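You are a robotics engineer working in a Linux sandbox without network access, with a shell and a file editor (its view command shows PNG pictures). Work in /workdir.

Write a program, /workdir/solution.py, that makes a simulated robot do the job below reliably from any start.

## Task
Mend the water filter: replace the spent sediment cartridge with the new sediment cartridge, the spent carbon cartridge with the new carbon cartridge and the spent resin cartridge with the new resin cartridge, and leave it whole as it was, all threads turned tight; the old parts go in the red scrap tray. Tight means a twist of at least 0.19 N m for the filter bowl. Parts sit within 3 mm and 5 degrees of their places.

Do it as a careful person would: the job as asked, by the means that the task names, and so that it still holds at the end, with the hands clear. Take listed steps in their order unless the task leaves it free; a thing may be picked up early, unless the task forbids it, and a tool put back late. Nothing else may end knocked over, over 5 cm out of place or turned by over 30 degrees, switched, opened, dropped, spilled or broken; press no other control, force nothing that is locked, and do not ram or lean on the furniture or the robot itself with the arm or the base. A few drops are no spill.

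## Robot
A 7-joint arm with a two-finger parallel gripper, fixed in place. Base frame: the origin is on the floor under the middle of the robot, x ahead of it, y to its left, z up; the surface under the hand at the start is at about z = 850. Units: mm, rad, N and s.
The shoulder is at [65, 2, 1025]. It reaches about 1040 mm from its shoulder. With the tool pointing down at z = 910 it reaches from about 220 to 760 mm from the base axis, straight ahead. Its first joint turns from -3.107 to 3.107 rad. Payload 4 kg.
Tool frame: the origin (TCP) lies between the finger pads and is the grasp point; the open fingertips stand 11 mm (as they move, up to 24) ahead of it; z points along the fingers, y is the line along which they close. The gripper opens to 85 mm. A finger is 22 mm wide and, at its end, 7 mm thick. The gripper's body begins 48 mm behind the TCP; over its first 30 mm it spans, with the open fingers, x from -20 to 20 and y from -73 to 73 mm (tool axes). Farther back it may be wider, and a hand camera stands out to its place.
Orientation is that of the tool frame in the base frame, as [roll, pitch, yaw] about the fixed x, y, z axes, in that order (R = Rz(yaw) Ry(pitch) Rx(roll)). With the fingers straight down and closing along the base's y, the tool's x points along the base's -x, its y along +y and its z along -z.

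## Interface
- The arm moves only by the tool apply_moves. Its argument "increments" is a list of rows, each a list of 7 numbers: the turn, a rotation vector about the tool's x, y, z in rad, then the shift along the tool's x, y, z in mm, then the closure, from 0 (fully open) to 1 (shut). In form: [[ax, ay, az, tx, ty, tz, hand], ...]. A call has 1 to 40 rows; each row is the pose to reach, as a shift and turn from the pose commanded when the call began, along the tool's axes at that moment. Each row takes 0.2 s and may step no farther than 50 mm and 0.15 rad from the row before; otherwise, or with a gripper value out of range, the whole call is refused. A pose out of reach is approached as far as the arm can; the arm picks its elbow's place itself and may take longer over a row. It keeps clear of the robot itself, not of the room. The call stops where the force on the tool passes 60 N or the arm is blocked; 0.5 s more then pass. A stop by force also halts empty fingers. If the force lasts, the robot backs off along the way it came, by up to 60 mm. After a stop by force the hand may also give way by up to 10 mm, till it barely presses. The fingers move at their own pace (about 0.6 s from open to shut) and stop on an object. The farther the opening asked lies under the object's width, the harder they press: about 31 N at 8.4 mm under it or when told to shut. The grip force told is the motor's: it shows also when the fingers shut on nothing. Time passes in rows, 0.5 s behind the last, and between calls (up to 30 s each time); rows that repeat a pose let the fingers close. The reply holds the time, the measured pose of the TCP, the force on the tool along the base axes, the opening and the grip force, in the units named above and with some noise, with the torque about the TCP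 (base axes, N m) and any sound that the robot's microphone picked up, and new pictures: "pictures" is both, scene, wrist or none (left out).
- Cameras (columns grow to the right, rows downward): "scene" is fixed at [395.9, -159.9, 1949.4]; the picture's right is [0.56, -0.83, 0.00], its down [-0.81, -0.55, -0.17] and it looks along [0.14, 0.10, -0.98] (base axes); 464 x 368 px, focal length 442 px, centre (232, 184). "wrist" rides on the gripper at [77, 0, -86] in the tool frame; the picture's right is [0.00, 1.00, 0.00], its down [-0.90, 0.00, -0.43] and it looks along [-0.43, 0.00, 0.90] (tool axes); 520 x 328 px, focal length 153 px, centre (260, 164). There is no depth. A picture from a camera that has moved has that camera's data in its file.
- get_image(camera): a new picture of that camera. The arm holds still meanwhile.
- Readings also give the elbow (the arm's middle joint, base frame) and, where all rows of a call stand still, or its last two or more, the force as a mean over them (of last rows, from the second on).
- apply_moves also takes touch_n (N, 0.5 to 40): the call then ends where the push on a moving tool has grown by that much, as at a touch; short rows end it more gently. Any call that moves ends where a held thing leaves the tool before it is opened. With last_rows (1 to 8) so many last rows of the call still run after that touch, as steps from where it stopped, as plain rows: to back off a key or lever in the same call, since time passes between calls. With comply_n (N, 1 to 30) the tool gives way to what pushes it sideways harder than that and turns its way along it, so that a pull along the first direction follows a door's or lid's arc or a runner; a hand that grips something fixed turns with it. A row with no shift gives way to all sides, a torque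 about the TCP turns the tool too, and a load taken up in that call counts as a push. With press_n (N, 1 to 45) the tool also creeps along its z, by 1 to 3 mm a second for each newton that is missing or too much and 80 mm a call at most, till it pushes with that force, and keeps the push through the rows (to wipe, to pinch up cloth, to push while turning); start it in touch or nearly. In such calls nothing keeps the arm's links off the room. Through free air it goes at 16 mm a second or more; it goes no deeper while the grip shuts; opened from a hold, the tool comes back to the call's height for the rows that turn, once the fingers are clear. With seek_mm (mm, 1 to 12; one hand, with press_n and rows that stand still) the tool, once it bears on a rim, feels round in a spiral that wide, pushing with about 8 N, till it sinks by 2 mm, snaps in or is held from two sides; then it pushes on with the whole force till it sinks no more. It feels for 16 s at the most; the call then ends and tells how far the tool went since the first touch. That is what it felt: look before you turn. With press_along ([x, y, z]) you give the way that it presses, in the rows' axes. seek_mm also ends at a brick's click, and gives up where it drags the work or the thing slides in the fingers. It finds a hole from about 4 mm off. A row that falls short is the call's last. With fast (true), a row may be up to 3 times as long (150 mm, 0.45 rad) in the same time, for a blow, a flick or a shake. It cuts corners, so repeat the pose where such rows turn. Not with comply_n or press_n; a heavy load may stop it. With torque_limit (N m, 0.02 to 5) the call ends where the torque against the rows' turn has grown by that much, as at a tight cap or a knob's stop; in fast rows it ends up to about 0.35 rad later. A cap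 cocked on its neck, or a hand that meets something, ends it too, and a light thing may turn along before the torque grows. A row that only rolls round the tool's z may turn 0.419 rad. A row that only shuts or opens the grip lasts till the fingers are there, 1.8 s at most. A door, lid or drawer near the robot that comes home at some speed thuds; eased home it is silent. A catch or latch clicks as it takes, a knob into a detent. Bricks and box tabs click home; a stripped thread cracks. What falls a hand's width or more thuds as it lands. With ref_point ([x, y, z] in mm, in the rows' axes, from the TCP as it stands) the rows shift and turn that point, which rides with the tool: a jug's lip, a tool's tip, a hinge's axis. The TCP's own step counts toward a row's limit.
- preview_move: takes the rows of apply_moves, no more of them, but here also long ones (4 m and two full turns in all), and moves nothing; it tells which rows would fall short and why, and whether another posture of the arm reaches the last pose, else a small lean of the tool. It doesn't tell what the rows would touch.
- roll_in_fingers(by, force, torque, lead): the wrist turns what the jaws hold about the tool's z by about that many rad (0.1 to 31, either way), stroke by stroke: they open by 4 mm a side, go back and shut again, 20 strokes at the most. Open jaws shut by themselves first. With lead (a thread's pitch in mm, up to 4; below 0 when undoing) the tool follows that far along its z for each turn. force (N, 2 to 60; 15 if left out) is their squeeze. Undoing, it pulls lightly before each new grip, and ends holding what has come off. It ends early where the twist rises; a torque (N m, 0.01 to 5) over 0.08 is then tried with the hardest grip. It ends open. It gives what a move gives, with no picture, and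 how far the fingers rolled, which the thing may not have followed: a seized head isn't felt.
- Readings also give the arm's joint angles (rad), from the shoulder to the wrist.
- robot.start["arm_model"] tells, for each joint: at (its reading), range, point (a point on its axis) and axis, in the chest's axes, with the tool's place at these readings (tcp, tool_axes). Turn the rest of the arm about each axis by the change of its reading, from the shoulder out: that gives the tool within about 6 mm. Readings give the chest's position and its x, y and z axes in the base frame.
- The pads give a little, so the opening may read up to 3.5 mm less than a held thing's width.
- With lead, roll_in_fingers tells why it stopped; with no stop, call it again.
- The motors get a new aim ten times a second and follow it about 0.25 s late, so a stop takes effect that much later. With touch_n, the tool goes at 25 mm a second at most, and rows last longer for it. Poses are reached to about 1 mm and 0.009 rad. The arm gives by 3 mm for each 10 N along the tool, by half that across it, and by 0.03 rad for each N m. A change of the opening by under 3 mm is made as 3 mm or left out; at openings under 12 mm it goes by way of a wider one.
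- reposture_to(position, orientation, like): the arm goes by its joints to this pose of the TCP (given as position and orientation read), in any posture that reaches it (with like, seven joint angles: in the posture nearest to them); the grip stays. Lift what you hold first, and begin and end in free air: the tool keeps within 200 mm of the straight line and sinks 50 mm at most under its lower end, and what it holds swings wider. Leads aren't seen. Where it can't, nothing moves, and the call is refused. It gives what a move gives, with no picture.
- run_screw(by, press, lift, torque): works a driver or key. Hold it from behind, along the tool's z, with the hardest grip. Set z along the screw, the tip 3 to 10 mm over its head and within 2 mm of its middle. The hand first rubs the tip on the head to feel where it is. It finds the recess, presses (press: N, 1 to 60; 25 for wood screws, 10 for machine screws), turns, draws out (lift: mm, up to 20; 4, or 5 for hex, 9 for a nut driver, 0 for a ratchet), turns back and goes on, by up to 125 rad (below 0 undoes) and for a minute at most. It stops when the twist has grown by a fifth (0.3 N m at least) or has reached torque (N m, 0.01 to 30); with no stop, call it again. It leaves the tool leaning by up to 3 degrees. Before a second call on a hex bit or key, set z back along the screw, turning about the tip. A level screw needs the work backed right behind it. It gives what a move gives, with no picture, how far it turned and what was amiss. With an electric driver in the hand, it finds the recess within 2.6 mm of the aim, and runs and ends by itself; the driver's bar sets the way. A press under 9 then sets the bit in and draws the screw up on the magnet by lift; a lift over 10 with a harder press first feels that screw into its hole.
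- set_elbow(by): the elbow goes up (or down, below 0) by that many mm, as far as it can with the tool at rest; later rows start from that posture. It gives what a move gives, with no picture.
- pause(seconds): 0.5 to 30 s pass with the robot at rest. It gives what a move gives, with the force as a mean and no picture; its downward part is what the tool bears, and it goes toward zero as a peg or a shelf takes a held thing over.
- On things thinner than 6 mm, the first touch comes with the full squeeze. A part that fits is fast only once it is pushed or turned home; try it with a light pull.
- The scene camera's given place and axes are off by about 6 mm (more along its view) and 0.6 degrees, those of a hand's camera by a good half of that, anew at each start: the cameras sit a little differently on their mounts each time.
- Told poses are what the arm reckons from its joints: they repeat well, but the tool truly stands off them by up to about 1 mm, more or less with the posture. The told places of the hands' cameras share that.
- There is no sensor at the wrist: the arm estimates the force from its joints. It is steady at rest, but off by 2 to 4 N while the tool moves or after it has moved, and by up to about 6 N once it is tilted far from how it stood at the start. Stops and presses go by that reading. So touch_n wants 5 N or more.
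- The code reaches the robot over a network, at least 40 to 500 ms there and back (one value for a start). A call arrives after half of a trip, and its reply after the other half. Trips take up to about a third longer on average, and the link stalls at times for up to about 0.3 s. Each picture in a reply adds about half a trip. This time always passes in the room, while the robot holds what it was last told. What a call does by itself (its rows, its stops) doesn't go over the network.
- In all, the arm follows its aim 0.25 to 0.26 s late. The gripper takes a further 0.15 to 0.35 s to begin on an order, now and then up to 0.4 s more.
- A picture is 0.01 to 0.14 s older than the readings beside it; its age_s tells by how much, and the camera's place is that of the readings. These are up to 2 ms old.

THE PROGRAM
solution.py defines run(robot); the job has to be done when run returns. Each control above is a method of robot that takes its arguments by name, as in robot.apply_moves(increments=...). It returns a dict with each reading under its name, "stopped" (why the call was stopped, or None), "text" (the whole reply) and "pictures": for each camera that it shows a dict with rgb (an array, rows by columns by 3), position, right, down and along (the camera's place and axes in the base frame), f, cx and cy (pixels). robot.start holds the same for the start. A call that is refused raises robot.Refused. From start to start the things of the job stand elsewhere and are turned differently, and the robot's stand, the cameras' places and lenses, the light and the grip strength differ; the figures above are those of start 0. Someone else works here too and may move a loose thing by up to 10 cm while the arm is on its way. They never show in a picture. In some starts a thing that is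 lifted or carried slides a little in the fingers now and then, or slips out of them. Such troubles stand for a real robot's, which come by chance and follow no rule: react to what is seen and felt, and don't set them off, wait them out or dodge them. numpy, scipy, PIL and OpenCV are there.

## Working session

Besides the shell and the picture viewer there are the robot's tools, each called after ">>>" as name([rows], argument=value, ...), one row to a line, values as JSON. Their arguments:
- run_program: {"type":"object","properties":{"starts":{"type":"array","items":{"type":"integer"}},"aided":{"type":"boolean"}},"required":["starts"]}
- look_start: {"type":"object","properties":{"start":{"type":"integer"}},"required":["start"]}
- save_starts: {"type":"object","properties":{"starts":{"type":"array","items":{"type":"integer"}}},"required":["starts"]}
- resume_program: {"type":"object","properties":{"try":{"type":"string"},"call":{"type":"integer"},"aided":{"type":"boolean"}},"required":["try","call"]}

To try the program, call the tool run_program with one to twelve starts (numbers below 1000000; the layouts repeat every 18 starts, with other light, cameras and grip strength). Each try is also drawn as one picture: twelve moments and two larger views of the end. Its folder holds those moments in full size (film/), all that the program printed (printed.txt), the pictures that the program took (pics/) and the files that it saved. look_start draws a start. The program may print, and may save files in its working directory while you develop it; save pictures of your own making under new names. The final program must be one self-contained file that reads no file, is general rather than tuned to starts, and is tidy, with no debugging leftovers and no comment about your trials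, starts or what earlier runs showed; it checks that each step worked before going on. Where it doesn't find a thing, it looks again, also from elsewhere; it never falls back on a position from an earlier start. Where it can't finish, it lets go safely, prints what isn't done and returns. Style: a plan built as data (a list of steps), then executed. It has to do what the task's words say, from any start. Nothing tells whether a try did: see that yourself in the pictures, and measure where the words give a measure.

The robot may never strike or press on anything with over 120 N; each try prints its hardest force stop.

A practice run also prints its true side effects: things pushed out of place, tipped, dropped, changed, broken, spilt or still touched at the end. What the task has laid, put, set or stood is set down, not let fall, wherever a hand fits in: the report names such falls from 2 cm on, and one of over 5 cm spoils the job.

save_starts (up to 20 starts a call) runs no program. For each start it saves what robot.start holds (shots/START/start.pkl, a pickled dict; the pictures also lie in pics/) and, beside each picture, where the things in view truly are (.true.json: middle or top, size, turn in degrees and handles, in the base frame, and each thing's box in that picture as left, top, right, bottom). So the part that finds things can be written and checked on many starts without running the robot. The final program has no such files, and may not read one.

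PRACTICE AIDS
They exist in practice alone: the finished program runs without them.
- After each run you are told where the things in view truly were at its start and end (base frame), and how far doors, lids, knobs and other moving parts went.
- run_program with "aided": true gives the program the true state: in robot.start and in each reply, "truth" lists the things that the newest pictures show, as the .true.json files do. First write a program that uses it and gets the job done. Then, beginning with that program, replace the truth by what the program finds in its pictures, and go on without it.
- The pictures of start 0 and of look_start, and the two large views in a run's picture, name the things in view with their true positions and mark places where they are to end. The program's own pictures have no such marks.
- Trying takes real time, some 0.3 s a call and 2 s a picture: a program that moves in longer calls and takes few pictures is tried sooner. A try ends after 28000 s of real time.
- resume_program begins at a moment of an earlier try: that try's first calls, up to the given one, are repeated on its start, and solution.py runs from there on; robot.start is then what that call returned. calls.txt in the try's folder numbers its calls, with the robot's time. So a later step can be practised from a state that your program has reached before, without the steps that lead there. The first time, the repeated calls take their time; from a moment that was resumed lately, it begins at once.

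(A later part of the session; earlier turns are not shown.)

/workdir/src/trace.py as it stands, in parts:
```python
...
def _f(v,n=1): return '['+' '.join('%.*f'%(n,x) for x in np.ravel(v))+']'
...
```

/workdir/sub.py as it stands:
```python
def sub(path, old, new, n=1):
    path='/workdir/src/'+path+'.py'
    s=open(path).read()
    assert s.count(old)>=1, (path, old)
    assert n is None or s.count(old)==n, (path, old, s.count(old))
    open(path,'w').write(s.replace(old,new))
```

>>> run_program(starts=[1,13,3,5,8,9,12,17], aided=true)

```text
start 1: the program ran to its end; ended at 252 s after 150 calls; force stops 0; side effects: none; picture: runs/015_start1/film.png
truly, at the start (base frame, mm): water filter base middle [608.0, -132.0, 876.0], turned -80.0 degrees; new sediment cartridge middle [658.0, 72.0, 896.0], turned 55.0 degrees; new carbon cartridge middle [487.0, 180.0, 896.0], turned -141.0 degrees; new resin cartridge middle [665.0, 179.0, 896.0], turned -61.0 degrees; steady bar middle [608.0, -132.0, 995.0], turned -80.0 degrees; filter bowl middle [594.0, -51.0, 943.0], turned -80.0 degrees; filter bowl middle [608.0, -132.0, 943.0], turned -80.0 degrees; filter bowl middle [622.0, -212.0, 943.0], turned -80.0 degrees; spent sediment cartridge middle [594.0, -51.0, 932.0], turned -80.0 degrees; spent carbon cartridge middle [608.0, -132.0, 932.0], turned -80.0 degrees; spent resin cartridge middle [622.0, -212.0, 932.0], turned -80.0 degrees; red scrap tray top [606.0, -406.0, 854.0], turned -76.0 degrees; toilet roll middle [285.0, -60.0, 900.0], turned -77.0 degrees; empty shampoo bottle middle [385.0, -240.0, 907.0], turned -93.0 degrees; guest soap middle [285.0, 140.0, 862.0], turned -88.0 degrees; amber shade middle [345.0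, 260.0, 857.0], turned -89.0 degrees
truly, at the end (base frame, mm): water filter base middle [608.0, -132.0, 876.0], turned -80.0 degrees; new sediment cartridge middle [658.0, 72.0, 896.0], turned 55.0 degrees; new carbon cartridge middle [487.0, 180.0, 896.0], turned -141.0 degrees; new resin cartridge middle [665.0, 179.0, 896.0], turned -61.0 degrees; steady bar middle [468.0, 41.0, 858.0], turned -83.0 degrees; filter bowl middle [519.0, -275.0, 877.0], turned -57.0 degrees; filter bowl middle [608.0, -132.0, 943.0], turned -80.0 degrees; filter bowl middle [622.0, -212.0, 943.0], turned -80.0 degrees; spent sediment cartridge middle [594.0, -51.0, 932.0], turned -80.0 degrees; spent carbon cartridge middle [608.0, -132.0, 932.0], turned -80.0 degrees; spent resin cartridge middle [622.0, -212.0, 932.0], turned -80.0 degrees; red scrap tray top [608.0, -409.0, 854.0], turned -75.0 degrees; empty shampoo bottle middle [366.0, -250.0, 907.0], turned -84.0 degrees; red scrap tray middle [608.0, -409.0, 865.0], turned -75.0 degrees; nail lamp start button middle [767.0, -151.0, 958.0], slid to -0.0 (shut 0.0, open 3.0); uv sanitizer start button middle [728.0, -455.0, 888.0], slid to -0.0 (shut 0.0, open 3.0)
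truly, parts that move: nail lamp start button slides from 0 (shut) to 3 (open) mm: -0 at the start, -0 to -0 on the way, -0 at the end; uv sanitizer lid turns from 0 (shut) to 105 (open) degrees: -0 at the start, -0 to -0 on the way, -0 at the end; uv sanitizer start button slides from 0 (shut) to 3 (open) mm: -0 at the start, -0 to -0 on the way, -0 at the end
take the steady bar off: TEST DROP ('bar', False)
unscrew the sediment bowl and stand it aside: TEST DROP ('bowl', False)
unscrew the sediment bowl and stand it aside: something is in the way of the sediment bowl
unscrew the sediment bowl and stand it aside: something is in the way of the sediment bowl
unscrew the sediment bowl and stand it aside: something is in the way of the sediment bowl
unscrew the sediment bowl and stand it aside: something is in the way of the sediment bowl
unscrew the sediment bowl and stand it aside: something is in the way of the sediment bowl
Not done: unscrew the sediment bowl and stand it aside; put the spent sediment cartridge in the scrap tray; seat the new sediment cartridge; put the sediment bowl back; screw the sediment bowl tight; put the steady bar back; take the hand clear

start 13: the program ran to its end; ended at 484 s after 271 calls; force stops 0; side effects: wfilter bowl is still touched; picture: runs/015_start13/film.png
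truly, at the start (base frame, mm): water filter base middle [508.0, -51.0, 876.0], turned -87.0 degrees; new sediment cartridge middle [665.0, 228.0, 896.0], turned -23.0 degrees; new carbon cartridge middle [585.0, 361.0, 901.0], turned -176.0 degrees; new resin cartridge middle [488.0, 328.0, 896.0], turned -69.0 degrees; steady bar middle [508.0, -51.0, 995.0], turned -87.0 degrees; filter bowl middle [504.0, 31.0, 943.0], turned -87.0 degrees; filter bowl middle [508.0, -51.0, 943.0], turned -87.0 degrees; filter bowl middle [513.0, -133.0, 943.0], turned -87.0 degrees; spent sediment cartridge middle [504.0, 31.0, 932.0], turned -87.0 degrees; spent carbon cartridge middle [508.0, -51.0, 932.0], turned -87.0 degrees; spent resin cartridge middle [513.0, -133.0, 932.0], turned -87.0 degrees; red scrap tray top [621.0, -310.0, 854.0], turned -91.0 degrees; toilet roll middle [285.0, 40.0, 900.0], turned -77.0 degrees; guest soap middle [285.0, 240.0, 862.0], turned -88.0 degrees; empty shampoo bottle middle [385.0, -140.0, 907.0], turned -93.0 degrees; amber shade middle [345.0, 360.0, 857.0], turned -89.0 degrees
truly, at the end (base frame, mm): water filter base middle [508.0, -51.0, 876.0], turned -87.0 degrees; new sediment cartridge middle [665.0, 228.0, 896.0], turned -23.0 degrees; new carbon cartridge middle [585.0, 361.0, 901.0], turned -176.0 degrees; new resin cartridge middle [488.0, 328.0, 896.0], turned -69.0 degrees; steady bar middle [433.0, -360.0, 858.0], turned -87.0 degrees; filter bowl middle [402.0, 195.0, 937.0], turned 1.0 degrees; filter bowl middle [508.0, -51.0, 943.0], turned -87.0 degrees; filter bowl middle [513.0, -133.0, 943.0], turned -87.0 degrees; spent sediment cartridge middle [504.0, 31.0, 932.0], turned -87.0 degrees; spent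 carbon cartridge middle [508.0, -51.0, 932.0], turned -87.0 degrees; spent resin cartridge middle [513.0, -133.0, 932.0], turned -87.0 degrees; red scrap tray top [621.0, -310.0, 854.0], turned -91.0 degrees; guest soap middle [285.0, 240.0, 862.0], turned -88.0 degrees; toilet roll middle [285.0, 40.0, 900.0], turned -77.0 degrees; amber shade middle [345.0, 360.0, 857.0], turned -89.0 degrees; new cartridge tray middle [570.0, 290.0, 854.0], turned -90.0 degrees
truly, parts that move: nail lamp start button slides from 0 (shut) to 3 (open) mm: -0 at the start, -0 to -0 on the way, -0 at the end; uv sanitizer lid turns from 0 (shut) to 105 (open) degrees: -0 at the start, -0 to -0 on the way, -0 at the end; uv sanitizer start button slides from 0 (shut) to 3 (open) mm: -0 at the start, -0 to -0 on the way, -0 at the end
unscrew the sediment bowl and stand it aside: TEST DROP ('bowl', False)
unscrew the sediment bowl and stand it aside: the arm falls short of its aim
unscrew the sediment bowl and stand it aside: the arm falls short of its aim
unscrew the sediment bowl and stand it aside: the arm falls short of its aim
unscrew the sediment bowl and stand it aside: the arm falls short of its aim
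unscrew the sediment bowl and stand it aside: the arm falls short of its aim
let go safely: there is no way to put the sediment bowl down
let go safely: there is no way to put the sediment bowl down
let go safely: there is no way to put the sediment bowl down
Not done: unscrew the sediment bowl and stand it aside; put the spent sediment cartridge in the scrap tray; seat the new sediment cartridge; put the sediment bowl back; screw the sediment bowl tight; put the steady bar back; take the hand clear

start 3: the program ran to its end; ended at 453 s after 219 calls; force stops 0; side effects: none; picture: runs/015_start3/film.png
truly, at the start (base frame, mm): water filter base middle [587.0, -41.0, 876.0], turned -63.0 degrees; new sediment cartridge middle [688.0, 230.0, 896.0], turned 49.0 degrees; new carbon cartridge middle [668.0, 302.0, 896.0], turned -34.0 degrees; new resin cartridge middle [488.0, 231.0, 896.0], turned 86.0 degrees; steady bar middle [587.0, -41.0, 995.0], turned -63.0 degrees; filter bowl middle [549.0, 32.0, 943.0], turned -63.0 degrees; filter bowl middle [587.0, -41.0, 943.0], turned -63.0 degrees; filter bowl middle [625.0, -114.0, 943.0], turned -63.0 degrees; spent sediment cartridge middle [549.0, 32.0, 932.0], turned -63.0 degrees; spent carbon cartridge middle [587.0, -41.0, 932.0], turned -63.0 degrees; spent resin cartridge middle [625.0, -114.0, 932.0], turned -63.0 degrees; red scrap tray top [621.0, -314.0, 854.0], turned -102.0 degrees; empty shampoo bottle middle [385.0, -140.0, 907.0], turned -93.0 degrees; toilet roll middle [285.0, 40.0, 900.0], turned -77.0 degrees
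truly, at the end (base frame, mm): water filter base middle [587.0, -41.0, 876.0], turned -63.0 degrees; new sediment cartridge middle [688.0, 230.0, 896.0], turned 49.0 degrees; new carbon cartridge middle [668.0, 302.0, 896.0], turned -34.0 degrees; new resin cartridge middle [488.0, 231.0, 896.0], turned 86.0 degrees; steady bar middle [423.0, -27.0, 867.0], turned -54.0 degrees; filter bowl middle [549.0, 32.0, 943.0], turned -63.0 degrees; filter bowl middle [587.0, -41.0, 943.0], turned -63.0 degrees; filter bowl middle [625.0, -114.0, 943.0], turned -63.0 degrees; spent sediment cartridge middle [549.0, 32.0, 932.0], turned -63.0 degrees; spent carbon cartridge middle [587.0, -41.0, 932.0], turned -63.0 degrees; spent resin cartridge middle [625.0, -114.0, 932.0], turned -63.0 degrees; red scrap tray top [621.0, -314.0, 854.0], turned -102.0 degrees; empty shampoo bottle middle [385.0, -140.0, 907.0], turned -93.0 degrees; toilet roll middle [285.0, 40.0, 900.0], turned -77.0 degrees; nail lamp start button middle [767.0, -51.0, 958.0], slid to -0.0 (shut 0.0, open 3.0); guest soap middle [285.0, 240.0, 862.0], turned -88.0 degrees
truly, parts that move: nail lamp start button slides from 0 (shut) to 3 (open) mm: -0 at the start, -0 to -0 on the way, -0 at the end; saturday lid of the weekly pill box turns from 0 (shut) to 120 (open) degrees: -0 at the start, -0 to -0 on the way, -0 at the end
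take the steady bar off: TEST DROP ('bar', False)
take the steady bar off: the steady bar is not to be seen
take the steady bar off: the steady bar is not to be seen
take the steady bar off: the steady bar is not to be seen
take the steady bar off: the steady bar is not to be seen
take the steady bar off: the steady bar is not to be seen
Not done: take the steady bar off; tell the stations apart; unscrew the resin bowl and stand it aside; put the spent resin cartridge in the scrap tray; seat the new resin cartridge; put the resin bowl back; screw the resin bowl tight; put the steady bar back; take the hand clear

start 5: the program ran to its end; ended at 263 s after 163 calls; force stops 0; side effects: none; picture: runs/015_start5/film.png
truly, at the start (base frame, mm): water filter base middle [636.0, -47.0, 876.0], turned -100.0 degrees; new sediment cartridge middle [664.0, 179.0, 896.0], turned 104.0 degrees; new carbon cartridge middle [496.0, 164.0, 901.0], turned -96.0 degrees; new resin cartridge middle [656.0, 321.0, 896.0], turned 143.0 degrees; steady bar middle [636.0, -47.0, 995.0], turned -100.0 degrees; filter bowl middle [650.0, 34.0, 943.0], turned -100.0 degrees; filter bowl middle [636.0, -47.0, 943.0], turned -100.0 degrees; filter bowl middle [621.0, -127.0, 943.0], turned -100.0 degrees; spent sediment cartridge middle [650.0, 34.0, 932.0], turned -100.0 degrees; spent carbon cartridge middle [636.0, -47.0, 932.0], turned -100.0 degrees; spent resin cartridge middle [621.0, -127.0, 932.0], turned -100.0 degrees; red scrap tray top [590.0, -356.0, 854.0], turned -67.0 degrees; toilet roll middle [285.0, -10.0, 900.0], turned -77.0 degrees; guest soap middle [285.0, 190.0, 862.0], turned -88.0 degrees; empty shampoo bottle middle [385.0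, -190.0, 907.0], turned -93.0 degrees; new cartridge tray middle [505.0, 242.0, 854.0], turned -96.0 degrees
truly, at the end (base frame, mm): water filter base middle [636.0, -47.0, 876.0], turned -100.0 degrees; new sediment cartridge middle [664.0, 179.0, 896.0], turned 104.0 degrees; new carbon cartridge middle [496.0, 164.0, 901.0], turned -96.0 degrees; new resin cartridge middle [656.0, 321.0, 896.0], turned 143.0 degrees; steady bar middle [486.0, -187.0, 858.0], turned -118.0 degrees; filter bowl middle [540.0, -63.0, 876.0], turned -136.0 degrees; filter bowl middle [636.0, -47.0, 943.0], turned -100.0 degrees; filter bowl middle [621.0, -127.0, 943.0], turned -100.0 degrees; spent sediment cartridge middle [650.0, 34.0, 932.0], turned -100.0 degrees; spent carbon cartridge middle [636.0, -47.0, 932.0], turned -100.0 degrees; spent resin cartridge middle [621.0, -127.0, 932.0], turned -100.0 degrees; red scrap tray top [590.0, -356.0, 854.0], turned -67.0 degrees; empty shampoo bottle middle [385.0, -190.0, 907.0], turned -93.0 degrees; nail lamp start button middle [767.0, -101.0, 958.0], slid to -0.0 (shut 0.0, open 3.0); toilet roll middle [285.0, -10.0, 900.0], turned -77.0 degrees; nail lamp middle [800.0, -65.0, 903.0], turned -90.0 degrees
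truly, parts that move: nail lamp start button slides from 0 (shut) to 3 (open) mm: -0 at the start, -0 to -0 on the way, -0 at the end; uv sanitizer lid turns from 0 (shut) to 105 (open) degrees: -0 at the start, -0 to -0 on the way, -0 at the end; battery tester button slides from 0 (shut) to 3 (open) mm: -0 at the start, -0 to -0 on the way, -0 at the end
unscrew the sediment bowl and stand it aside: TEST DROP ('bowl', False)
unscrew the sediment bowl and stand it aside: the sediment bowl is not where it was
unscrew the sediment bowl and stand it aside: something is in the way of the sediment bowl
unscrew the sediment bowl and stand it aside: something is in the way of the sediment bowl
unscrew the sediment bowl and stand it aside: something is in the way of the sediment bowl
unscrew the sediment bowl and stand it aside: something is in the way of the sediment bowl
Not done: unscrew the sediment bowl and stand it aside; put the spent sediment cartridge in the scrap tray; seat the new sediment cartridge; put the sediment bowl back; screw the sediment bowl tight; put the steady bar back; take the hand clear

start 8: the program ran to its end; ended at 307 s after 186 calls; force stops 0; side effects: none; picture: runs/015_start8/film.png
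truly, at the start (base frame, mm): water filter base middle [566.0, -97.0, 876.0], turned -106.0 degrees; new sediment cartridge middle [548.0, 317.0, 901.0], turned -36.0 degrees; new carbon cartridge middle [685.0, 150.0, 896.0], turned 27.0 degrees; new resin cartridge middle [494.0, 123.0, 896.0], turned 74.0 degrees; steady bar middle [566.0, -97.0, 995.0], turned -106.0 degrees; filter bowl middle [589.0, -18.0, 943.0], turned -106.0 degrees; filter bowl middle [566.0, -97.0, 943.0], turned -106.0 degrees; filter bowl middle [543.0, -176.0, 943.0], turned -106.0 degrees; spent sediment cartridge middle [589.0, -18.0, 932.0], turned -106.0 degrees; spent carbon cartridge middle [566.0, -97.0, 932.0], turned -106.0 degrees; spent resin cartridge middle [543.0, -176.0, 932.0], turned -106.0 degrees; red scrap tray top [605.0, -365.0, 854.0], turned -95.0 degrees; toilet roll middle [285.0, -10.0, 900.0], turned -77.0 degrees; guest soap middle [285.0, 190.0, 862.0], turned -88.0 degrees; empty shampoo bottle middle [385.0, -190.0, 907.0], turned -93.0 degrees; amber shade middle [345.0, 310.0, 857.0], turned -89.0 degrees
truly, at the end (base frame, mm): water filter base middle [566.0, -97.0, 876.0], turned -106.0 degrees; new sediment cartridge middle [666.0, 279.0, 869.0], turned 79.0 degrees; new carbon cartridge middle [685.0, 150.0, 896.0], turned 27.0 degrees; new resin cartridge middle [494.0, 123.0, 896.0], turned 74.0 degrees; steady bar middle [595.0, -239.0, 869.0], turned -173.0 degrees; filter bowl middle [436.0, 5.0, 906.0], turned 122.0 degrees; filter bowl middle [566.0, -97.0, 943.0], turned -106.0 degrees; filter bowl middle [543.0, -176.0, 943.0], turned -106.0 degrees; spent sediment cartridge middle [588.0, -299.0, 900.0], turned -133.0 degrees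; spent carbon cartridge middle [566.0, -97.0, 932.0], turned -106.0 degrees; spent resin cartridge middle [543.0, -176.0, 932.0], turned -106.0 degrees; red scrap tray top [606.0, -369.0, 854.0], turned -95.0 degrees; worn brush head middle [698.0, 450.0, 1043.0], turned -90.0 degrees; battery tester button middle [782.0, 246.0, 874.0], slid to -0.0 (shut 0.0, open 3.0); battery tester middle [775.0, 265.0, 867.0], turned -94.0 degrees; new brush head middle [662.0, 400.0, 892.0], turned 90.0 degrees
truly, parts that move: nail lamp start button slides from 0 (shut) to 3 (open) mm: -0 at the start, -0 to -0 on the way, -0 at the end; uv sanitizer lid turns from 0 (shut) to 105 (open) degrees: -0 at the start, -0 to -0 on the way, -0 at the end; uv sanitizer start button slides from 0 (shut) to 3 (open) mm: -0 at the start, -0 to -0 on the way, -0 at the end; saturday lid of the weekly pill box turns from 0 (shut) to 120 (open) degrees: -0 at the start, -0 to -0 on the way, -0 at the end; friday lid of the weekly pill box turns from 0 (shut) to 120 (open) degrees: -0 at the start, -0 to -0 on the way, -0 at the end; battery tester button slides from 0 (shut) to 3 (open) mm: -0 at the start, -0 to -0 on the way, -0 at the end; toothbrush button slides from 0 (shut) to 3 (open) mm: -0 at the start, -0 to -0 on the way, -0 at the end
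take the steady bar off: TEST DROP ('bar', False)
seat the new sediment cartridge: TEST DROP ('new', True)
seat the new sediment cartridge: there is no way to put the new sediment cartridge down
seat the new sediment cartridge: TEST DROP ('new', False)
:1]
                    
  File "solution.py", line 772, in survey
    views = [self.look("wrist"), self.look("scene")]
             
  File "solution.py", line 767, in look
    trace("view", view, camera, reply)
    
  File "solution.py", line 1797, in trace
    if o is not None and norm(c-o)>(4 if 'cartridge' in t['name'] or 'filter' in t['name'] or 'bar' in t['name'] else 1.5): w('MOVED',t['name'],_f(o,0),_f(c-o,0),t['tilt']); o=None
                                                                                                                                                                  
KeyError: 'tilt'

start 9: the program ran to its end; ended at 331 s after 193 calls; force stops 0; side effects: wfilter old resin was dropped, not set down; picture: runs/015_start9/film.png
truly, at the start (base frame, mm): water filter base middle [532.0, 49.0, 876.0], turned -105.0 degrees; new sediment cartridge middle [664.0, 292.0, 896.0], turned -152.0 degrees; new carbon cartridge middle [665.0, 424.0, 896.0], turned 0.0 degrees; new resin cartridge middle [540.0, 342.0, 901.0], turned -44.0 degrees; steady bar middle [532.0, 49.0, 995.0], turned -105.0 degrees; filter bowl middle [553.0, 128.0, 943.0], turned -105.0 degrees; filter bowl middle [532.0, 49.0, 943.0], turned -105.0 degrees; filter bowl middle [511.0, -31.0, 943.0], turned -105.0 degrees; spent sediment cartridge middle [553.0, 128.0, 932.0], turned -105.0 degrees; spent carbon cartridge middle [532.0, 49.0, 932.0], turned -105.0 degrees; spent resin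 cartridge middle [511.0, -31.0, 932.0], turned -105.0 degrees; red scrap tray top [626.0, -234.0, 854.0], turned -100.0 degrees; toilet roll middle [285.0, 90.0, 900.0], turned -77.0 degrees; empty shampoo bottle middle [385.0, -90.0, 907.0], turned -93.0 degrees
truly, at the end (base frame, mm): water filter base middle [532.0, 48.0, 876.0], turned -104.0 degrees; new sediment cartridge middle [664.0, 292.0, 896.0], turned -152.0 degrees; new carbon cartridge middle [665.0, 424.0, 896.0], turned 0.0 degrees; new resin cartridge middle [540.0, 342.0, 901.0], turned -44.0 degrees; steady bar middle [416.0, 271.0, 858.0], turned -87.0 degrees; filter bowl middle [553.0, 128.0, 943.0], turned -104.0 degrees; filter bowl middle [532.0, 48.0, 943.0], turned -104.0 degrees; filter bowl middle [450.0, -217.0, 906.0], turned 97.0 degrees; spent sediment cartridge middle [553.0, 128.0, 932.0], turned -104.0 degrees; spent carbon cartridge middle [532.0, 48.0, 932.0], turned -104.0 degrees; spent resin cartridge middle [629.0, -95.0, 869.0], turned -104.0 degrees; red scrap tray top [627.0, -239.0, 854.0], turned -100.0 degrees; nail lamp start button middle [767.0, -1.0, 958.0], slid to -0.0 (shut 0.0, open 3.0); uv sanitizer lid middle [799.0, -230.0, 922.0], turned to -0.0 degrees (shut 0.0, open 105.0); red scrap tray middle [627.0, -239.0, 865.0], turned -100.0 degrees; nail lamp middle [800.0, 35.0, 903.0], turned -90.0 degrees
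truly, parts that move: nail lamp start button slides from 0 (shut) to 3 (open) mm: -0 at the start, -0 to -0 on the way, -0 at the end; saturday lid of the weekly pill box turns from 0 (shut) to 120 (open) degrees: -0 at the start, -0 to -0 on the way, -0 at the end; friday lid of the weekly pill box turns from 0 (shut) to 120 (open) degrees: -0 at the start, -0 to -0 on the way, -0 at the end; thursday lid of the weekly pill box turns from 0 (shut) to 120 (open) degrees: -0 at the start, -0 to -0 on the way, -0 at the end; uv sanitizer lid turns from 0 (shut) to 105 (open) degrees: -0 at the start, -0 to -0 on the way, -0 at the end
put the spent resin cartridge in the scrap tray: TEST DROP ('spent', False)
put the spent resin cartridge in the scrap tray: something is in the way of the spent resin cartridge
put the spent resin cartridge in the scrap tray: something is in the way of the spent resin cartridge
put the spent resin cartridge in the scrap tray: something is in the way of the spent resin cartridge
put the spent resin cartridge in the scrap tray: something is in the way of the spent resin cartridge
put the spent resin cartridge in the scrap tray: something is in the way of the spent resin cartridge
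Not done: put the spent resin cartridge in the scrap tray; seat the new resin cartridge; put the resin bowl back; screw the resin bowl tight; put the steady bar back; take the hand clear

start 12: the program ran to its end; ended at 101 s after 52 calls; force stops 0; side effects: none; picture: runs/015_start12/film.png
truly, at the start (base frame, mm): water filter base middle [682.0, -50.0, 876.0], turned -130.0 degrees; new sediment cartridge middle [593.0, 203.0, 896.0], turned -36.0 degrees; new carbon cartridge middle [587.0, 323.0, 896.0], turned 63.0 degrees; new resin cartridge middle [765.0, 188.0, 896.0], turned 22.0 degrees; steady bar middle [682.0, -50.0, 995.0], turned -130.0 degrees; filter bowl middle [736.0, 13.0, 943.0], turned -130.0 degrees; filter bowl middle [682.0, -50.0, 943.0], turned -130.0 degrees; filter bowl middle [629.0, -112.0, 943.0], turned -130.0 degrees; spent sediment cartridge middle [736.0, 13.0, 932.0], turned -130.0 degrees; spent carbon cartridge middle [682.0, -50.0, 932.0], turned -130.0 degrees; spent resin cartridge middle [629.0, -112.0, 932.0], turned -130.0 degrees; red scrap tray top [675.0, -316.0, 854.0], turned -99.0 degrees; empty shampoo bottle middle [485.0, -140.0, 907.0], turned -93.0 degrees; toilet roll middle [385.0, 40.0, 900.0], turned -77.0 degrees; red scrap tray middle [675.0, -316.0, 865.0], turned -99.0 degrees
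truly, at the end (base frame, mm): water filter base middle [682.0, -50.0, 876.0], turned -130.0 degrees; new sediment cartridge middle [593.0, 203.0, 896.0], turned -36.0 degrees; new carbon cartridge middle [587.0, 323.0, 896.0], turned 63.0 degrees; new resin cartridge middle [765.0, 188.0, 896.0], turned 22.0 degrees; steady bar middle [714.0, -163.0, 877.0], turned -131.0 degrees; filter bowl middle [736.0, 13.0, 943.0], turned -130.0 degrees; filter bowl middle [682.0, -50.0, 943.0], turned -130.0 degrees; filter bowl middle [629.0, -112.0, 943.0], turned -130.0 degrees; spent sediment cartridge middle [736.0, 13.0, 932.0], turned -130.0 degrees; spent carbon cartridge middle [682.0, -50.0, 932.0], turned -130.0 degrees; spent resin cartridge middle [629.0, -112.0, 932.0], turned -130.0 degrees; red scrap tray top [675.0, -318.0, 854.0], turned -100.0 degrees; red scrap tray middle [675.0, -318.0, 865.0], turned -100.0 degrees; empty shampoo bottle middle [485.0, -140.0, 907.0], turned -93.0 degrees; nail lamp start button middle [867.0, -51.0, 958.0], slid to -0.0 (shut 0.0, open 3.0); uv sanitizer lid middle [899.0, -280.0, 922.0], turned to -0.0 degrees (shut 0.0, open 105.0)
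truly, parts that move: nail lamp start button slides from 0 (shut) to 3 (open) mm: -0 at the start, -0 to -0 on the way, -0 at the end; uv sanitizer start button slides from 0 (shut) to 3 (open) mm: -0 at the start, -0 to -0 on the way, -0 at the end; uv sanitizer lid turns from 0 (shut) to 105 (open) degrees: -0 at the start, -0 to -0 on the way, -0 at the end
take the steady bar off: TEST DROP ('bar', False)
take the steady bar off: the steady bar is out of reach
take the steady bar off: the steady bar is out of reach
take the steady bar off: the steady bar is out of reach
take the steady bar off: the steady bar is out of reach
take the steady bar off: the steady bar is out of reach
Not done: take the steady bar off; tell the stations apart; unscrew the sediment bowl and stand it aside; put the spent sediment cartridge in the scrap tray; seat the new sediment cartridge; put the sediment bowl back; screw the sediment bowl tight; put the steady bar back; take the hand clear

start 17: the program ran to its end; ended at 501 s after 281 calls; force stops 0; side effects: none; picture: runs/015_start17/film.png
truly, at the start (base frame, mm): water filter base middle [550.0, -104.0, 876.0], turned -88.0 degrees; new sediment cartridge middle [723.0, 109.0, 896.0], turned -77.0 degrees; new carbon cartridge middle [710.0, 326.0, 896.0], turned 26.0 degrees; new resin cartridge middle [718.0, 230.0, 896.0], turned -142.0 degrees; steady bar middle [550.0, -104.0, 995.0], turned -88.0 degrees; filter bowl middle [548.0, -22.0, 943.0], turned -88.0 degrees; filter bowl middle [550.0, -104.0, 943.0], turned -88.0 degrees; filter bowl middle [553.0, -186.0, 943.0], turned -88.0 degrees; spent sediment cartridge middle [548.0, -22.0, 932.0], turned -88.0 degrees; spent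 carbon cartridge middle [550.0, -104.0, 932.0], turned -88.0 degrees; spent resin cartridge middle [553.0, -186.0, 932.0], turned -88.0 degrees; red scrap tray top [625.0, -373.0, 854.0], turned -89.0 degrees; toilet roll middle [335.0, -10.0, 900.0], turned -77.0 degrees; guest soap middle [335.0, 190.0, 862.0], turned -88.0 degrees; empty shampoo bottle middle [435.0, -190.0, 907.0], turned -93.0 degrees; amber shade middle [395.0, 310.0, 857.0], turned -89.0 degrees
truly, at the end (base frame, mm): water filter base middle [551.0, -104.0, 876.0], turned -88.0 degrees; new sediment cartridge middle [723.0, 109.0, 896.0], turned -77.0 degrees; new carbon cartridge middle [710.0, 326.0, 896.0], turned 26.0 degrees; new resin cartridge middle [718.0, 230.0, 896.0], turned -142.0 degrees; steady bar middle [633.0, -103.0, 858.0], turned -89.0 degrees; filter bowl middle [548.0, -22.0, 943.0], turned -88.0 degrees; filter bowl middle [450.0, 83.0, 876.0], turned -160.0 degrees; spent resin cartridge middle [553.0, -186.0, 932.0], turned -88.0 degrees; red scrap tray top [625.0, -373.0, 854.0], turned -89.0 degrees; toilet roll middle [335.0, -10.0, 900.0], turned -77.0 degrees; guest soap middle [335.0, 190.0, 862.0], turned -88.0 degrees; empty shampoo bottle middle [439.0, -190.0, 907.0], turned -95.0 degrees; new cartridge tray middle [547.0, 237.0, 854.0], turned -110.0 degrees; amber shade middle [395.0, 310.0, 857.0], turned -89.0 degrees; nail lamp start button middle [817.0, -101.0, 958.0], slid to -0.0 (shut 0.0, open 3.0)
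truly, parts that move: nail lamp start button slides from 0 (shut) to 3 (open) mm: -0 at the start, -0 to -0 on the way, -0 at the end; uv sanitizer lid turns from 0 (shut) to 105 (open) degrees: -0 at the start, -0 to -0 on the way, -0 at the end; uv sanitizer start button slides from 0 (shut) to 3 (open) mm: -0 at the start, -0 to -0 on the way, -0 at the end
take the steady bar off: TEST DROP ('bar', False)
unscrew the resin bowl and stand it aside: TEST DROP ('bowl', False)
unscrew the resin bowl and stand it aside: the arm falls short of its aim
unscrew the resin bowl and stand it aside: the arm falls short of its aim
unscrew the resin bowl and stand it aside: the arm falls short of its aim
unscrew the resin bowl and stand it aside: the arm falls short of its aim
unscrew the resin bowl and stand it aside: the arm falls short of its aim
let go safely: there is no way to put the resin bowl down
let go safely: there is no way to put the resin bowl down
Not done: unscrew the resin bowl and stand it aside; put the spent resin cartridge in the scrap tray; seat the new resin cartridge; put the resin bowl back; screw the resin bowl tight; put the steady bar back; take the hand clear
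```

```bash
cd /workdir && python3 - <<'E'
from sub import sub
sub('trace',"_f(c-o,0),t['tilt'])","_f(c-o,0),t.get('tilt'))")
E
cat > after.sh <<'E'
#!/bin/bash
# after.sh RUN "text" N [nth]: compact log from a line on
n=$(grep -n "$2" runs/$1/log.txt | sed -n "${4:-1}p" | cut -d: -f1)
sed -n "$n,\$p" runs/$1/log.txt | grep -v " view #" | head -$3 | sed -E 's/stopped in row ([0-9]+): the force on the tool changed.*/TOUCH \1/; s/ arm / /; s/z\[-?0.0[01] -?0.0[01] -1.00\] //; s/ +$//; s/ cartridge//; s/ M-?[0-9.]+//; s/\.0,/,/g' | { if [ -z "$Q" ]; then sed -E 's/ q\[[^]]*\]//'; else cat; fi; } | cut -c1-${W:-190}
E
chmod +x after.sh; ./after.sh 015_start1 "TEST DROP ('bowl" 42
```

```text
 171.6 mishap TEST DROP ('bowl', False)
 171.6 step ===== unscrew the sediment bowl and stand it aside @97
 172.6 #98 [515.8 -127.3 1108.4] o56.0 F[0 1 1]
 175.1 #99 [585.1 -127.2 1079.4] o85.2 F[-2 -1 0]
 175.1 view MOVED empty shampoo bottle [385 -240 907] [-19 -10 0] 0
 175.1 filter 0.95 145 [608.5 -132.5 886.0] h99.4 chg [0.0 -0.0 -0.0] ['[0.5 -0.5]']
 175.1 measure spent sediment 0.72 79 [593.7 -49.8 884.0] h99.4  ERR[-0.3 1.2 -2.0] tilt0
 177.4 #101 [444.9 -107.5 1180.3] z[0.24 -0.07 -0.97] o85.2 F[0 0 -1]
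 177.4 sightings sediment bowl | 0.54/0.70 [518 -273 878][-0.9 -0.5 -0.0] | 0.45/0.59 [522 -276 894][-0.7 -0.6 0.4] | 0.40/0.47 [589 -271 908] TRUE [([519, -275, 877.0], 92)]
 185.9 #104 [496.3 -260.0 1080.3] o85.2 F[-2 -0 0]
 185.9 sightings sediment bowl | 0.61/0.75 [520 -275 877][-0.8 -0.5 -0.0] | 0.33/0.46 [563 -268 947] | 0.17/0.30 [564 -265 908] TRUE [([519, -275, 877.0], 92)]
 190.3 #107 [462.9 -309.4 1061.3] o85.2 F[-0 -1 2]
 191.4 #108 [459.7 -312.6 1060.1] o85.2 F[-1 0 1]
 195.4 #111 [532.3 -272.4 1060.0] o85.2 F[-2 -0 1]
 198.3 #112 [579.3 -237.1 1059.7] o85.2 F[-3 -2 1]
 198.3 measure sediment bowl 0.76 486 [567.2 -245.1 878.3] ax[-0.842 -0.539 -0.029]  ERR[0.8 -0.5 -0.4] tilt92
 198.3 grasp sediment bowl 71 OnBench [499.8 -288.3 878.0] ax[0.604 0.387 -0.697] [1.01 1.01 2.30]
 202.8 #115 [499.4 -288.3 990.1] z[0.60 0.39 -0.70] o68.0 F[-0 -1 2]
 202.8 measure sediment bowl 0.66 147 [565.9 -245.8 878.3] ax[-0.844 -0.535 -0.026]  ERR[-0.7 -0.9 -0.2] tilt92
 204.3 #117 [499.1 -288.0 935.1] z[0.61 0.38 -0.69] o68.0 F[-2 -0 4]
 204.3 measure sediment bowl 0.68 147 [565.8 -245.6 878.6] ax[-0.843 -0.537 -0.029]  ERR[-0.6 -0.8 -0.0] tilt92
 205.5 #119 [497.5 -288.9 935.3] z[0.61 0.38 -0.69] o68.0 F[-0 -0 2]
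 208.2 #120 [499.2 -288.5 898.0] z[0.60 0.39 -0.70] o68.4 F[-2 -0 4] TOUCH 11
 208.2 mishap something is in the way of the sediment bowl
 208.2 step ===== unscrew the sediment bowl and stand it aside @120
 210.4 #121 [498.7 -289.3 1059.5] z[0.60 0.39 -0.70] o68.0 F[-1 -0 -0]
 210.4 grasp sediment bowl 68 OnBench [498.3 -288.6 878.0] ax[0.686 0.437 -0.582] [1.13 1.11 2.46]
 213.1 #122 [498.8 -288.2 989.4] z[0.69 0.44 -0.58] o68.0 F[-1 -1 0]
 213.1 measure sediment bowl 0.71 144 [565.9 -245.1 876.6] ax[-0.842 -0.539 -0.021]  ERR[-0.5 -0.5 -1.6] tilt92
 214.5 #124 [498.3 -289.0 935.6] z[0.69 0.44 -0.58] o68.0 F[-1 -0 2]
 214.5 measure sediment bowl 0.66 140 [565.0 -245.8 880.1] ax[-0.842 -0.539 -0.029]  ERR[-1.4 -1.2 1.5] tilt92
 215.7 #126 [497.3 -288.3 936.9] z[0.69 0.43 -0.58] o68.0 F[-0 0 1]
 218.3 #127 [497.7 -289.3 897.5] z[0.69 0.44 -0.58] o68.0 F[-1 -1 2] TOUCH 10
 218.3 mishap something is in the way of the sediment bowl
 218.3 step ===== unscrew the sediment bowl and stand it aside @127
 220.5 #128 [498.3 -288.8 1060.2] z[0.68 0.44 -0.58] o68.0 F[-2 -1 0]
 220.5 grasp sediment bowl 65 OnBench [497.9 -288.7 878.1] ax[0.673 0.431 -0.601] [1.11 1.09 2.44]
 222.9 #129 [498.0 -288.2 989.8] z[0.67 0.43 -0.60] o68.0 F[-0 -2 1]
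 222.9 measure sediment bowl 0.66 136 [565.0 -246.0 878.2] ax[-0.844 -0.536 -0.008]  ERR[-1.6 -1.1 0.8] tilt92
 224.4 #131 [497.8 -289.4 935.5] z[0.67 0.43 -0.60] o68.0 F[-1 -0 2]
 224.4 measure sediment bowl 0.66 134 [565.5 -245.2 880.4] ax[-0.839 -0.541 -0.060]  ERR[-0.7 -0.6 0.0] tilt92
 225.5 #133 [498.4 -288.4 935.6] z[0.67 0.43 -0.60] o68.0 F[-2 -2 2]
```

```bash
cd /workdir && Q=1 ./after.sh 015_start13 "TEST DROP ('bowl" 48 | tail -36
```

```text
 226.7 #112 [442.7 155.6 1060.2] o85.3 F[2 -1 -0] q[0.42 0.25 0.05 1.52 -0.01 1.37 -1.40]
 226.7 measure sediment bowl 0.75 481 [435.6 168.1 878.5] ax[-0.519 0.854 -0.032]  ERR[-0.6 -0.8 -0.3] tilt92
 226.7 grasp sediment bowl 50 OnBench [394.1 236.5 878.0] ax[0.423 -0.697 -0.579] [-0.75 1.38 -2.62]
 232.9 #115 [394.4 236.7 989.7] z[0.42 -0.70 -0.58] o68.0 F[-1 -4 1] q[1.17 0.64 0.04 1.60 0.73 1.56 -2.43]
 232.9 measure sediment bowl 0.69 140 [437.2 165.0 875.8] ax[-0.506 0.856 -0.105]  ERR[1.7 -3.8 -7.1] tilt92
 235.2 #117 [396.3 233.5 935.8] z[0.41 -0.70 -0.58] o68.0 F[-2 -3 0] q[1.16 0.72 0.04 1.65 0.72 1.46 -2.51]
 235.2 measure sediment bowl 0.63 124 [438.0 164.6 876.2] ax[-0.504 0.850 -0.154]  ERR[2.6 -4.6 -9.4] tilt92
 236.9 #119 [397.4 233.3 934.8] z[0.41 -0.70 -0.58] o68.0 F[-3 -3 0] q[1.16 0.72 0.04 1.65 0.72 1.46 -2.51]
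 240.2 #120 [397.7 232.4 878.4] z[0.42 -0.70 -0.58] o68.0 F[-1 -4 0] q[1.16 0.83 0.04 1.68 0.74 1.36 -2.61]
 242.1 #121 [398.0 232.8 878.6] z[0.42 -0.70 -0.58] o48.3 F[-1 -4 1] q[1.16 0.82 0.04 1.68 0.74 1.36 -2.60]
 242.1 hold sediment bowl 0.45 61 chg [-0.2 0.7 0.2] hold [43.5 -0.2 65.1] ax[-0.702 -0.000 -0.713]  ERR[1.8 -3.6 -8.6] tilt91
 244.1 #123 [398.0 232.5 894.4] z[0.42 -0.70 -0.58] o48.3 F[-0 -3 -3] q[1.16 0.79 0.04 1.68 0.74 1.39 -2.58]
 249.8 #124 [349.9 -229.7 1121.5] z[-0.28 0.37 -0.88] o48.3 F[2 1 -0] q[-0.71 0.49 0.06 1.09 -0.11 2.05 -0.17]   out of reach, approached as far as the arm can: row 18 (row 18: joint 6 at it
 251.1 #125 [349.2 -231.6 1122.4] z[-0.29 0.37 -0.88] o48.3 F[2 -0 -1] q[-0.85 0.51 -0.21 1.07 -0.03 2.05 -0.27]   out of reach, approached as far as the arm can: row 1 (row 1: joint 6 at it
 252.2 #126 [348.1 -232.1 1121.7] z[-0.29 0.38 -0.88] o48.3 F[0 0 -1] q[-0.92 0.52 -0.32 1.07 0.01 2.05 -0.31]   out of reach, approached as far as the arm can: row 1 (row 1: joint 6 at its 
 253.3 #127 [347.5 -233.3 1121.1] z[-0.29 0.38 -0.88] o48.3 F[1 0 -2] q[-0.92 0.52 -0.32 1.07 0.01 2.05 -0.31]   out of reach, approached as far as the arm can: row 1 (row 1: joint 6 at its 
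 253.3 mishap the falls short of its aim
 253.3 step ===== unscrew the sediment bowl and stand it aside @127
 254.5 #128 [347.6 -233.2 1121.0] z[-0.29 0.38 -0.88] o48.3 F[1 0 -2] q[-0.92 0.52 -0.32 1.07 0.01 2.05 -0.31]
 256.1 #129 [347.1 -233.2 1121.9] z[-0.29 0.38 -0.88] o48.3 F[1 -0 -2] q[-0.92 0.52 -0.32 1.07 0.01 2.05 -0.31]   out of reach, approached as far as the arm can: row 2 (row 2: joint 6 at its
 257.2 #130 [345.9 -233.5 1121.6] z[-0.29 0.38 -0.88] o48.3 F[0 0 -2] q[-0.92 0.52 -0.32 1.07 0.01 2.05 -0.30]   out of reach, approached as far as the arm can: row 1 (row 1: joint 6 at its 
 258.2 #131 [345.8 -234.1 1121.4] z[-0.29 0.38 -0.88] o48.3 F[2 1 -2] q[-0.92 0.52 -0.31 1.07 0.01 2.05 -0.30]   out of reach, approached as far as the arm can: row 1 (row 1: joint 6 at its 
 259.2 #132 [344.2 -234.6 1120.6] z[-0.29 0.38 -0.88] o48.3 F[3 -1 -3] q[-0.93 0.52 -0.31 1.08 0.01 2.05 -0.30]   out of reach, approached as far as the arm can: row 1 (row 1: joint 6 at its
 259.2 mishap the falls short of its aim
 259.2 step ===== unscrew the sediment bowl and stand it aside @132
 260.5 #133 [344.3 -234.6 1120.6] z[-0.29 0.38 -0.88] o48.3 F[3 -1 -3] q[-0.93 0.52 -0.31 1.08 0.01 2.05 -0.30]
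 262.1 #134 [344.6 -234.5 1121.8] z[-0.29 0.38 -0.88] o48.3 F[2 -0 -3] q[-0.93 0.52 -0.31 1.07 0.01 2.05 -0.30]   out of reach, approached as far as the arm can: row 2 (row 2: joint 6 at its
 263.1 #135 [342.7 -235.1 1121.4] z[-0.29 0.38 -0.88] o48.3 F[3 -0 -3] q[-0.93 0.51 -0.31 1.08 0.01 2.05 -0.30]   out of reach, approached as far as the arm can: row 1 (row 1: joint 6 at its
 264.1 #136 [342.9 -236.1 1120.1] z[-0.29 0.39 -0.88] o48.3 F[1 -1 -2] q[-0.93 0.52 -0.31 1.08 0.00 2.05 -0.29]   out of reach, approached as far as the arm can: row 1 (row 1: joint 6 at its
 265.1 #137 [341.3 -236.6 1120.0] z[-0.29 0.39 -0.88] o48.3 F[2 -0 -3] q[-0.94 0.52 -0.31 1.08 0.01 2.05 -0.29]   out of reach, approached as far as the arm can: row 1 (row 1: joint 6 at its
 265.1 mishap the falls short of its aim
 265.1 step ===== unscrew the sediment bowl and stand it aside @137
 266.4 #138 [341.4 -236.6 1120.0] z[-0.29 0.39 -0.88] o48.3 F[2 -1 -3] q[-0.94 0.52 -0.31 1.08 0.01 2.05 -0.29]
 267.9 #139 [341.1 -236.6 1124.3] z[-0.28 0.38 -0.88] o48.3 F[3 -1 -2] q[-1.00 0.53 -0.44 1.07 0.04 2.05 -0.34]   out of reach, approached as far as the arm can: row 2 (row 2: joint 6 at its
 269.0 #140 [339.6 -237.0 1123.8] z[-0.28 0.39 -0.88] o48.3 F[2 -0 -1] q[-0.95 0.51 -0.33 1.08 0.01 2.05 -0.29]   out of reach, approached as far as the arm can: row 1 (row 1: joint 6 at its
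 270.0 #141 [339.3 -238.1 1124.0] z[-0.28 0.39 -0.88] o48.3 F[3 -0 -1] q[-0.95 0.51 -0.33 1.08 0.01 2.05 -0.28]   out of reach, approached as far as the arm can: row 1 (row 1: joint 6 at its
```

```bash
cd /workdir && for s in 5 9 12 17 8; do echo "== $s"; W=150 ./after.sh 015_start$s "TEST DROP" 400 | grep -v "^ *[0-9.]* #[0-9]* .*\]$" | grep -v "step\|filter 0\| hold \|measure.*tilt0$\|tray 0\|lower \|stations" | awk '!/out of reach, appr/ || !(n++%12)' | head -$([ $s = 8 ] && echo 26 || echo 11); done
```

```text
== 5
 164.5 mishap TEST DROP ('bowl', False)
 170.1 sightings sediment bowl | 0.62/0.70 [512 -28 909] | 0.58/0.66 [508 -35 947] | 0.50/0.57 [542 -66 894][0.6 -0.7 0.4] TRUE [([540, -63, 876.0], 9
 177.9 sightings sediment bowl | 0.51/0.69 [540 -62 876][0.7 -0.7 -0.0] | 0.30/0.41 [521 -30 908] | 0.23/0.36 [548 -65 908][0.7 -0.7 0.1] TRUE [([540,
 187.4 measure sediment bowl 0.65 418 [500.4 -22.3 877.1] ax[0.707 -0.707 -0.013]  ERR[0.2 0.9 0.4] tilt92
 187.4 grasp sediment bowl 143 OnBench [518.1 -40.0 878.7] ax[-0.198 0.198 -0.960] [0.17 1.23 -0.52]
 195.5 measure sediment bowl 0.58 136 [500.8 -22.4 878.3] ax[0.706 -0.708 -0.020]  ERR[0.6 0.8 1.2] tilt92
 197.0 measure sediment bowl 0.44 102 [500.7 -22.6 878.4] ax[0.704 -0.710 -0.022]  ERR[0.4 0.4 1.2] tilt92
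 197.0 mishap the sediment bowl is not where it was
 202.0 sightings sediment bowl | 0.74/0.88 [510 -26 908] | 0.67/0.76 [512 -28 909] | 0.65/0.73 [507 -35 947] TRUE [([540, -63, 876.0], 92)]
 210.8 sightings sediment bowl | 0.51/0.67 [540 -62 876][0.7 -0.7 -0.0] | 0.26/0.38 [521 -29 908] | 0.20/0.33 [549 -63 908][0.7 -0.7 0.1] TRUE [([540,
 220.3 measure sediment bowl 0.65 418 [500.3 -22.5 877.6] ax[0.706 -0.708 -0.011]  ERR[0.1 0.7 1.0] tilt92
== 9
 214.8 mishap TEST DROP ('spent', False)
 224.1 sightings spent resin | 0.51/0.80 [626 -94 885][1.0 -0.2 -0.1] | 0.43/0.54 [597 -83 898] | 0.42/0.56 [644 -92 936] TRUE [([629, -95, 869.0], 89
 235.4 sightings spent resin | 0.34/0.61 [628 -96 878][-0.9 0.3 0.2] | 0.20/0.35 [705 -163 887][-0.1 0.9 0.4] | 0.19/0.30 [658 -95 936] TRUE [([629, -
 248.9 measure spent resin 0.84 281 [672.2 -107.1 869.6] ax[-0.966 0.257 -0.016]  ERR[-1.2 -0.3 -0.2] tilt89
 248.9 bore 1.0156044960021973 0.9720221161842346
 248.9 grasp spent resin 85 InTray [627.6 -95.3 877.6] ax[0.016 -0.004 -1.000] [-0.00 1.08 -0.10]
 253.3 measure spent resin 0.84 93 [583.6 -83.1 867.8] ax[0.964 -0.258 0.056]  ERR[-1.0 -0.0 1.3] tilt89
 255.2 measure spent resin 0.94 104 [584.0 -83.1 869.2] ax[0.966 -0.255 0.046]  ERR[-0.6 0.2 2.3] tilt89
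 258.9 #149 [628.5 -94.2 899.2] z[0.02 -0.01 -1.00] o55.1 F[-0 0 2] TOUCH 8
 258.9 mishap something is in the way of the spent resin
 264.3 grasp spent resin 87 InTray [628.1 -94.7 876.7] ax[0.047 -0.012 -0.999] [-0.01 1.03 -0.10]
== 12
  54.7 mishap TEST DROP ('bar', False)
  62.8 view MOVED red scrap tray [675 -316 865] [0 -2 0] 0
  62.8 sightings steady bar | 0.79/0.88 [712 -162 879][0.1 0.1 1.0] | 0.64/0.96 [716 -161 878][0.1 0.1 1.0] | 0.64/0.76 [731 -164 849] TRUE [([714, -1
  76.2 sightings steady bar | 0.83/0.97 [713 -162 877][0.1 0.1 1.0] | 0.44/0.66 [710 -163 869] | 0.35/0.52 [693 -183 878][0.1 0.1 1.0] TRUE [([714, -1
  90.3 measure steady bar 0.99 526 [711.5 -162.5 868.3] ax[0.140 0.103 0.985]  ERR[-1.3 1.3 -0.8] tilt169
  90.3 grasp steady bar inf NoneType None None
  90.3 mishap the steady bar is out of reach
  93.0 grasp steady bar inf NoneType None None
  93.0 mishap the steady bar is out of reach
  94.7 grasp steady bar inf NoneType None None
  94.7 mishap the steady bar is out of reach
== 17
  54.6 mishap TEST DROP ('bar', False)
  62.5 sightings steady bar | 0.81/0.87 [631 -108 859] | 0.73/0.77 [627 -106 876][0.0 0.2 1.0] | 0.72/0.78 [635 -103 857] TRUE [([633, -103, 858.0], 0
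  78.1 sightings steady bar | 0.87/0.96 [633 -104 857] | 0.53/0.62 [634 -100 865][0.0 0.2 1.0] | 0.37/0.54 [632 -74 858] TRUE [([633, -103, 858.0], 0)
 201.4 #96 [484.9 -310.4 1106.4] o55.7 F[-0 0 -2]   heard: thud
 203.2 mishap TEST DROP ('bowl', False)
 210.5 sightings resin bowl | 0.52/0.75 [459 -349 878][-0.6 -0.8 -0.0] | 0.40/0.45 [470 -298 908] | 0.33/0.58 [454 -345 910][-0.6 -0.8 -0.0] TRUE [([4
 218.6 sightings resin bowl | 0.52/0.69 [459 -349 878][-0.6 -0.8 -0.0] | 0.23/0.33 [484 -322 909] | 0.17/0.29 [462 -361 908][-0.5 -0.9 0.2] TRUE [([45
 231.5 measure resin bowl 0.67 435 [491.4 -303.4 878.8] ax[-0.579 -0.815 -0.031]  ERR[-0.2 -0.3 0.0] tilt92
 231.5 grasp resin bowl 52 OnBench [445.1 -368.7 878.0] ax[0.472 0.664 -0.580] [0.76 1.60 2.37]
 237.2 measure resin bowl 0.63 130 [492.6 -301.3 884.3] ax[-0.565 -0.795 -0.223]  ERR[1.8 3.0 -5.2] tilt92
 239.3 measure resin bowl 0.58 115 [492.1 -301.5 881.3] ax[-0.568 -0.801 -0.189]  ERR[1.2 2.4 -6.3] tilt92
== 8
  47.9 mishap TEST DROP ('bar', False)
  56.0 view MOVED red scrap tray [605 -365 865] [1 -4 0] 0
  56.0 sightings steady bar | 0.52/0.66 [595 -238 880][-0.2 -0.0 1.0] | 0.49/0.61 [596 -239 860] | 0.46/0.65 [601 -239 857] TRUE [([594, -239, 870.0],
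  67.5 sightings steady bar | 0.31/0.49 [593 -236 860] | 0.21/0.33 [552 -242 856] | 0.16/0.25 [601 -238 872][0.2 0.0 1.0] TRUE [([594, -239, 870.0], 6
 179.8 place sediment bowl [437.9 6.1 850.0] h0.9
 187.1 #102 [437.2 5.6 942.2] o50.2 F[2 0 2] TOUCH 12
 193.6 grasp spent sediment 28 InTray [589.3 -18.5 970.0] ax[0.000 0.000 -1.000] [0.00 1.26 -0.00]
 209.8 place spent sediment [589.9 -299.3 854.0] h-29.5
 217.5 #127 [589.1 -299.5 938.1] o37.2 F[2 2 -0] TOUCH 12
 226.2 sightings new sediment | 0.74/0.77 [548 318 899] | 0.33/0.42 [553 321 933] | 0.16/0.46 [514 302 892][-0.7 -0.3 -0.7] TRUE [([548, 317, 901.0], 
 226.2 grasp new sediment 2 OnFilter [548.4 317.9 937.3] ax[0.000 0.000 -1.000] [0.00 1.28 0.40]
 240.5 #146 [554.7 283.6 1098.2] o43.3 F[1 0 1]   heard: thud
 242.1 mishap TEST DROP ('new', True)
 251.0 sightings new sediment | 0.85/0.91 [665 308 870][-1.0 0.0 0.1] | 0.56/0.68 [663 309 868][-1.0 0.1 0.0] | 0.51/0.63 [661 293 902][-1.0 0.1 0.0] 
 259.1 sightings new sediment | 0.91/0.91 [662 307 871][-1.0 0.0 0.1] | 0.20/0.42 [665 310 897][1.0 0.0 0.1] | 0.19/0.48 [579 307 887][-1.0 -0.0 0.1] 
 271.7 measure new sediment 0.84 256 [707.4 307.0 868.0] ax[-0.994 0.011 0.109]  ERR[-0.3 0.5 0.0] tilt95
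 271.7 bore 0.8 0.5701367855072021
 271.7 grasp new sediment 241 OnBench [662.6 307.5 880.8] ax[-0.109 0.001 -0.994] [0.05 1.71 -0.47]
 275.2 measure new sediment 0.82 91 [613.9 307.6 876.1] ax[0.990 -0.007 -0.140]  ERR[-2.6 0.2 -3.3] tilt95
 276.8 measure new sediment 0.75 83 [609.6 307.2 873.9] ax[0.978 -0.004 -0.208]  ERR[-7.4 0.0 -8.7] tilt95
 283.6 mishap there is no way to put the new sediment down
 286.1 #174 [656.4 304.6 1059.9] z[0.08 0.10 -0.99] o43.3 F[1 0 1]   heard: thud
 287.8 mishap TEST DROP ('new', False)
 296.2 sightings new sediment | 0.80/0.92 [667 280 869][-1.0 0.2 0.0] | 0.65/0.74 [665 281 870][-1.0 0.2 -0.0] | 0.52/0.65 [664 267 906][-1.0 0.1 0.1]
 303.8 sightings new sediment | 0.91/0.91 [666 280 868][1.0 -0.2 -0.0] | 0.42/0.63 [666 283 901][1.0 -0.2 0.0] | 0.14/0.34 [585 286 887][-1.0 -0.0 0.0
```

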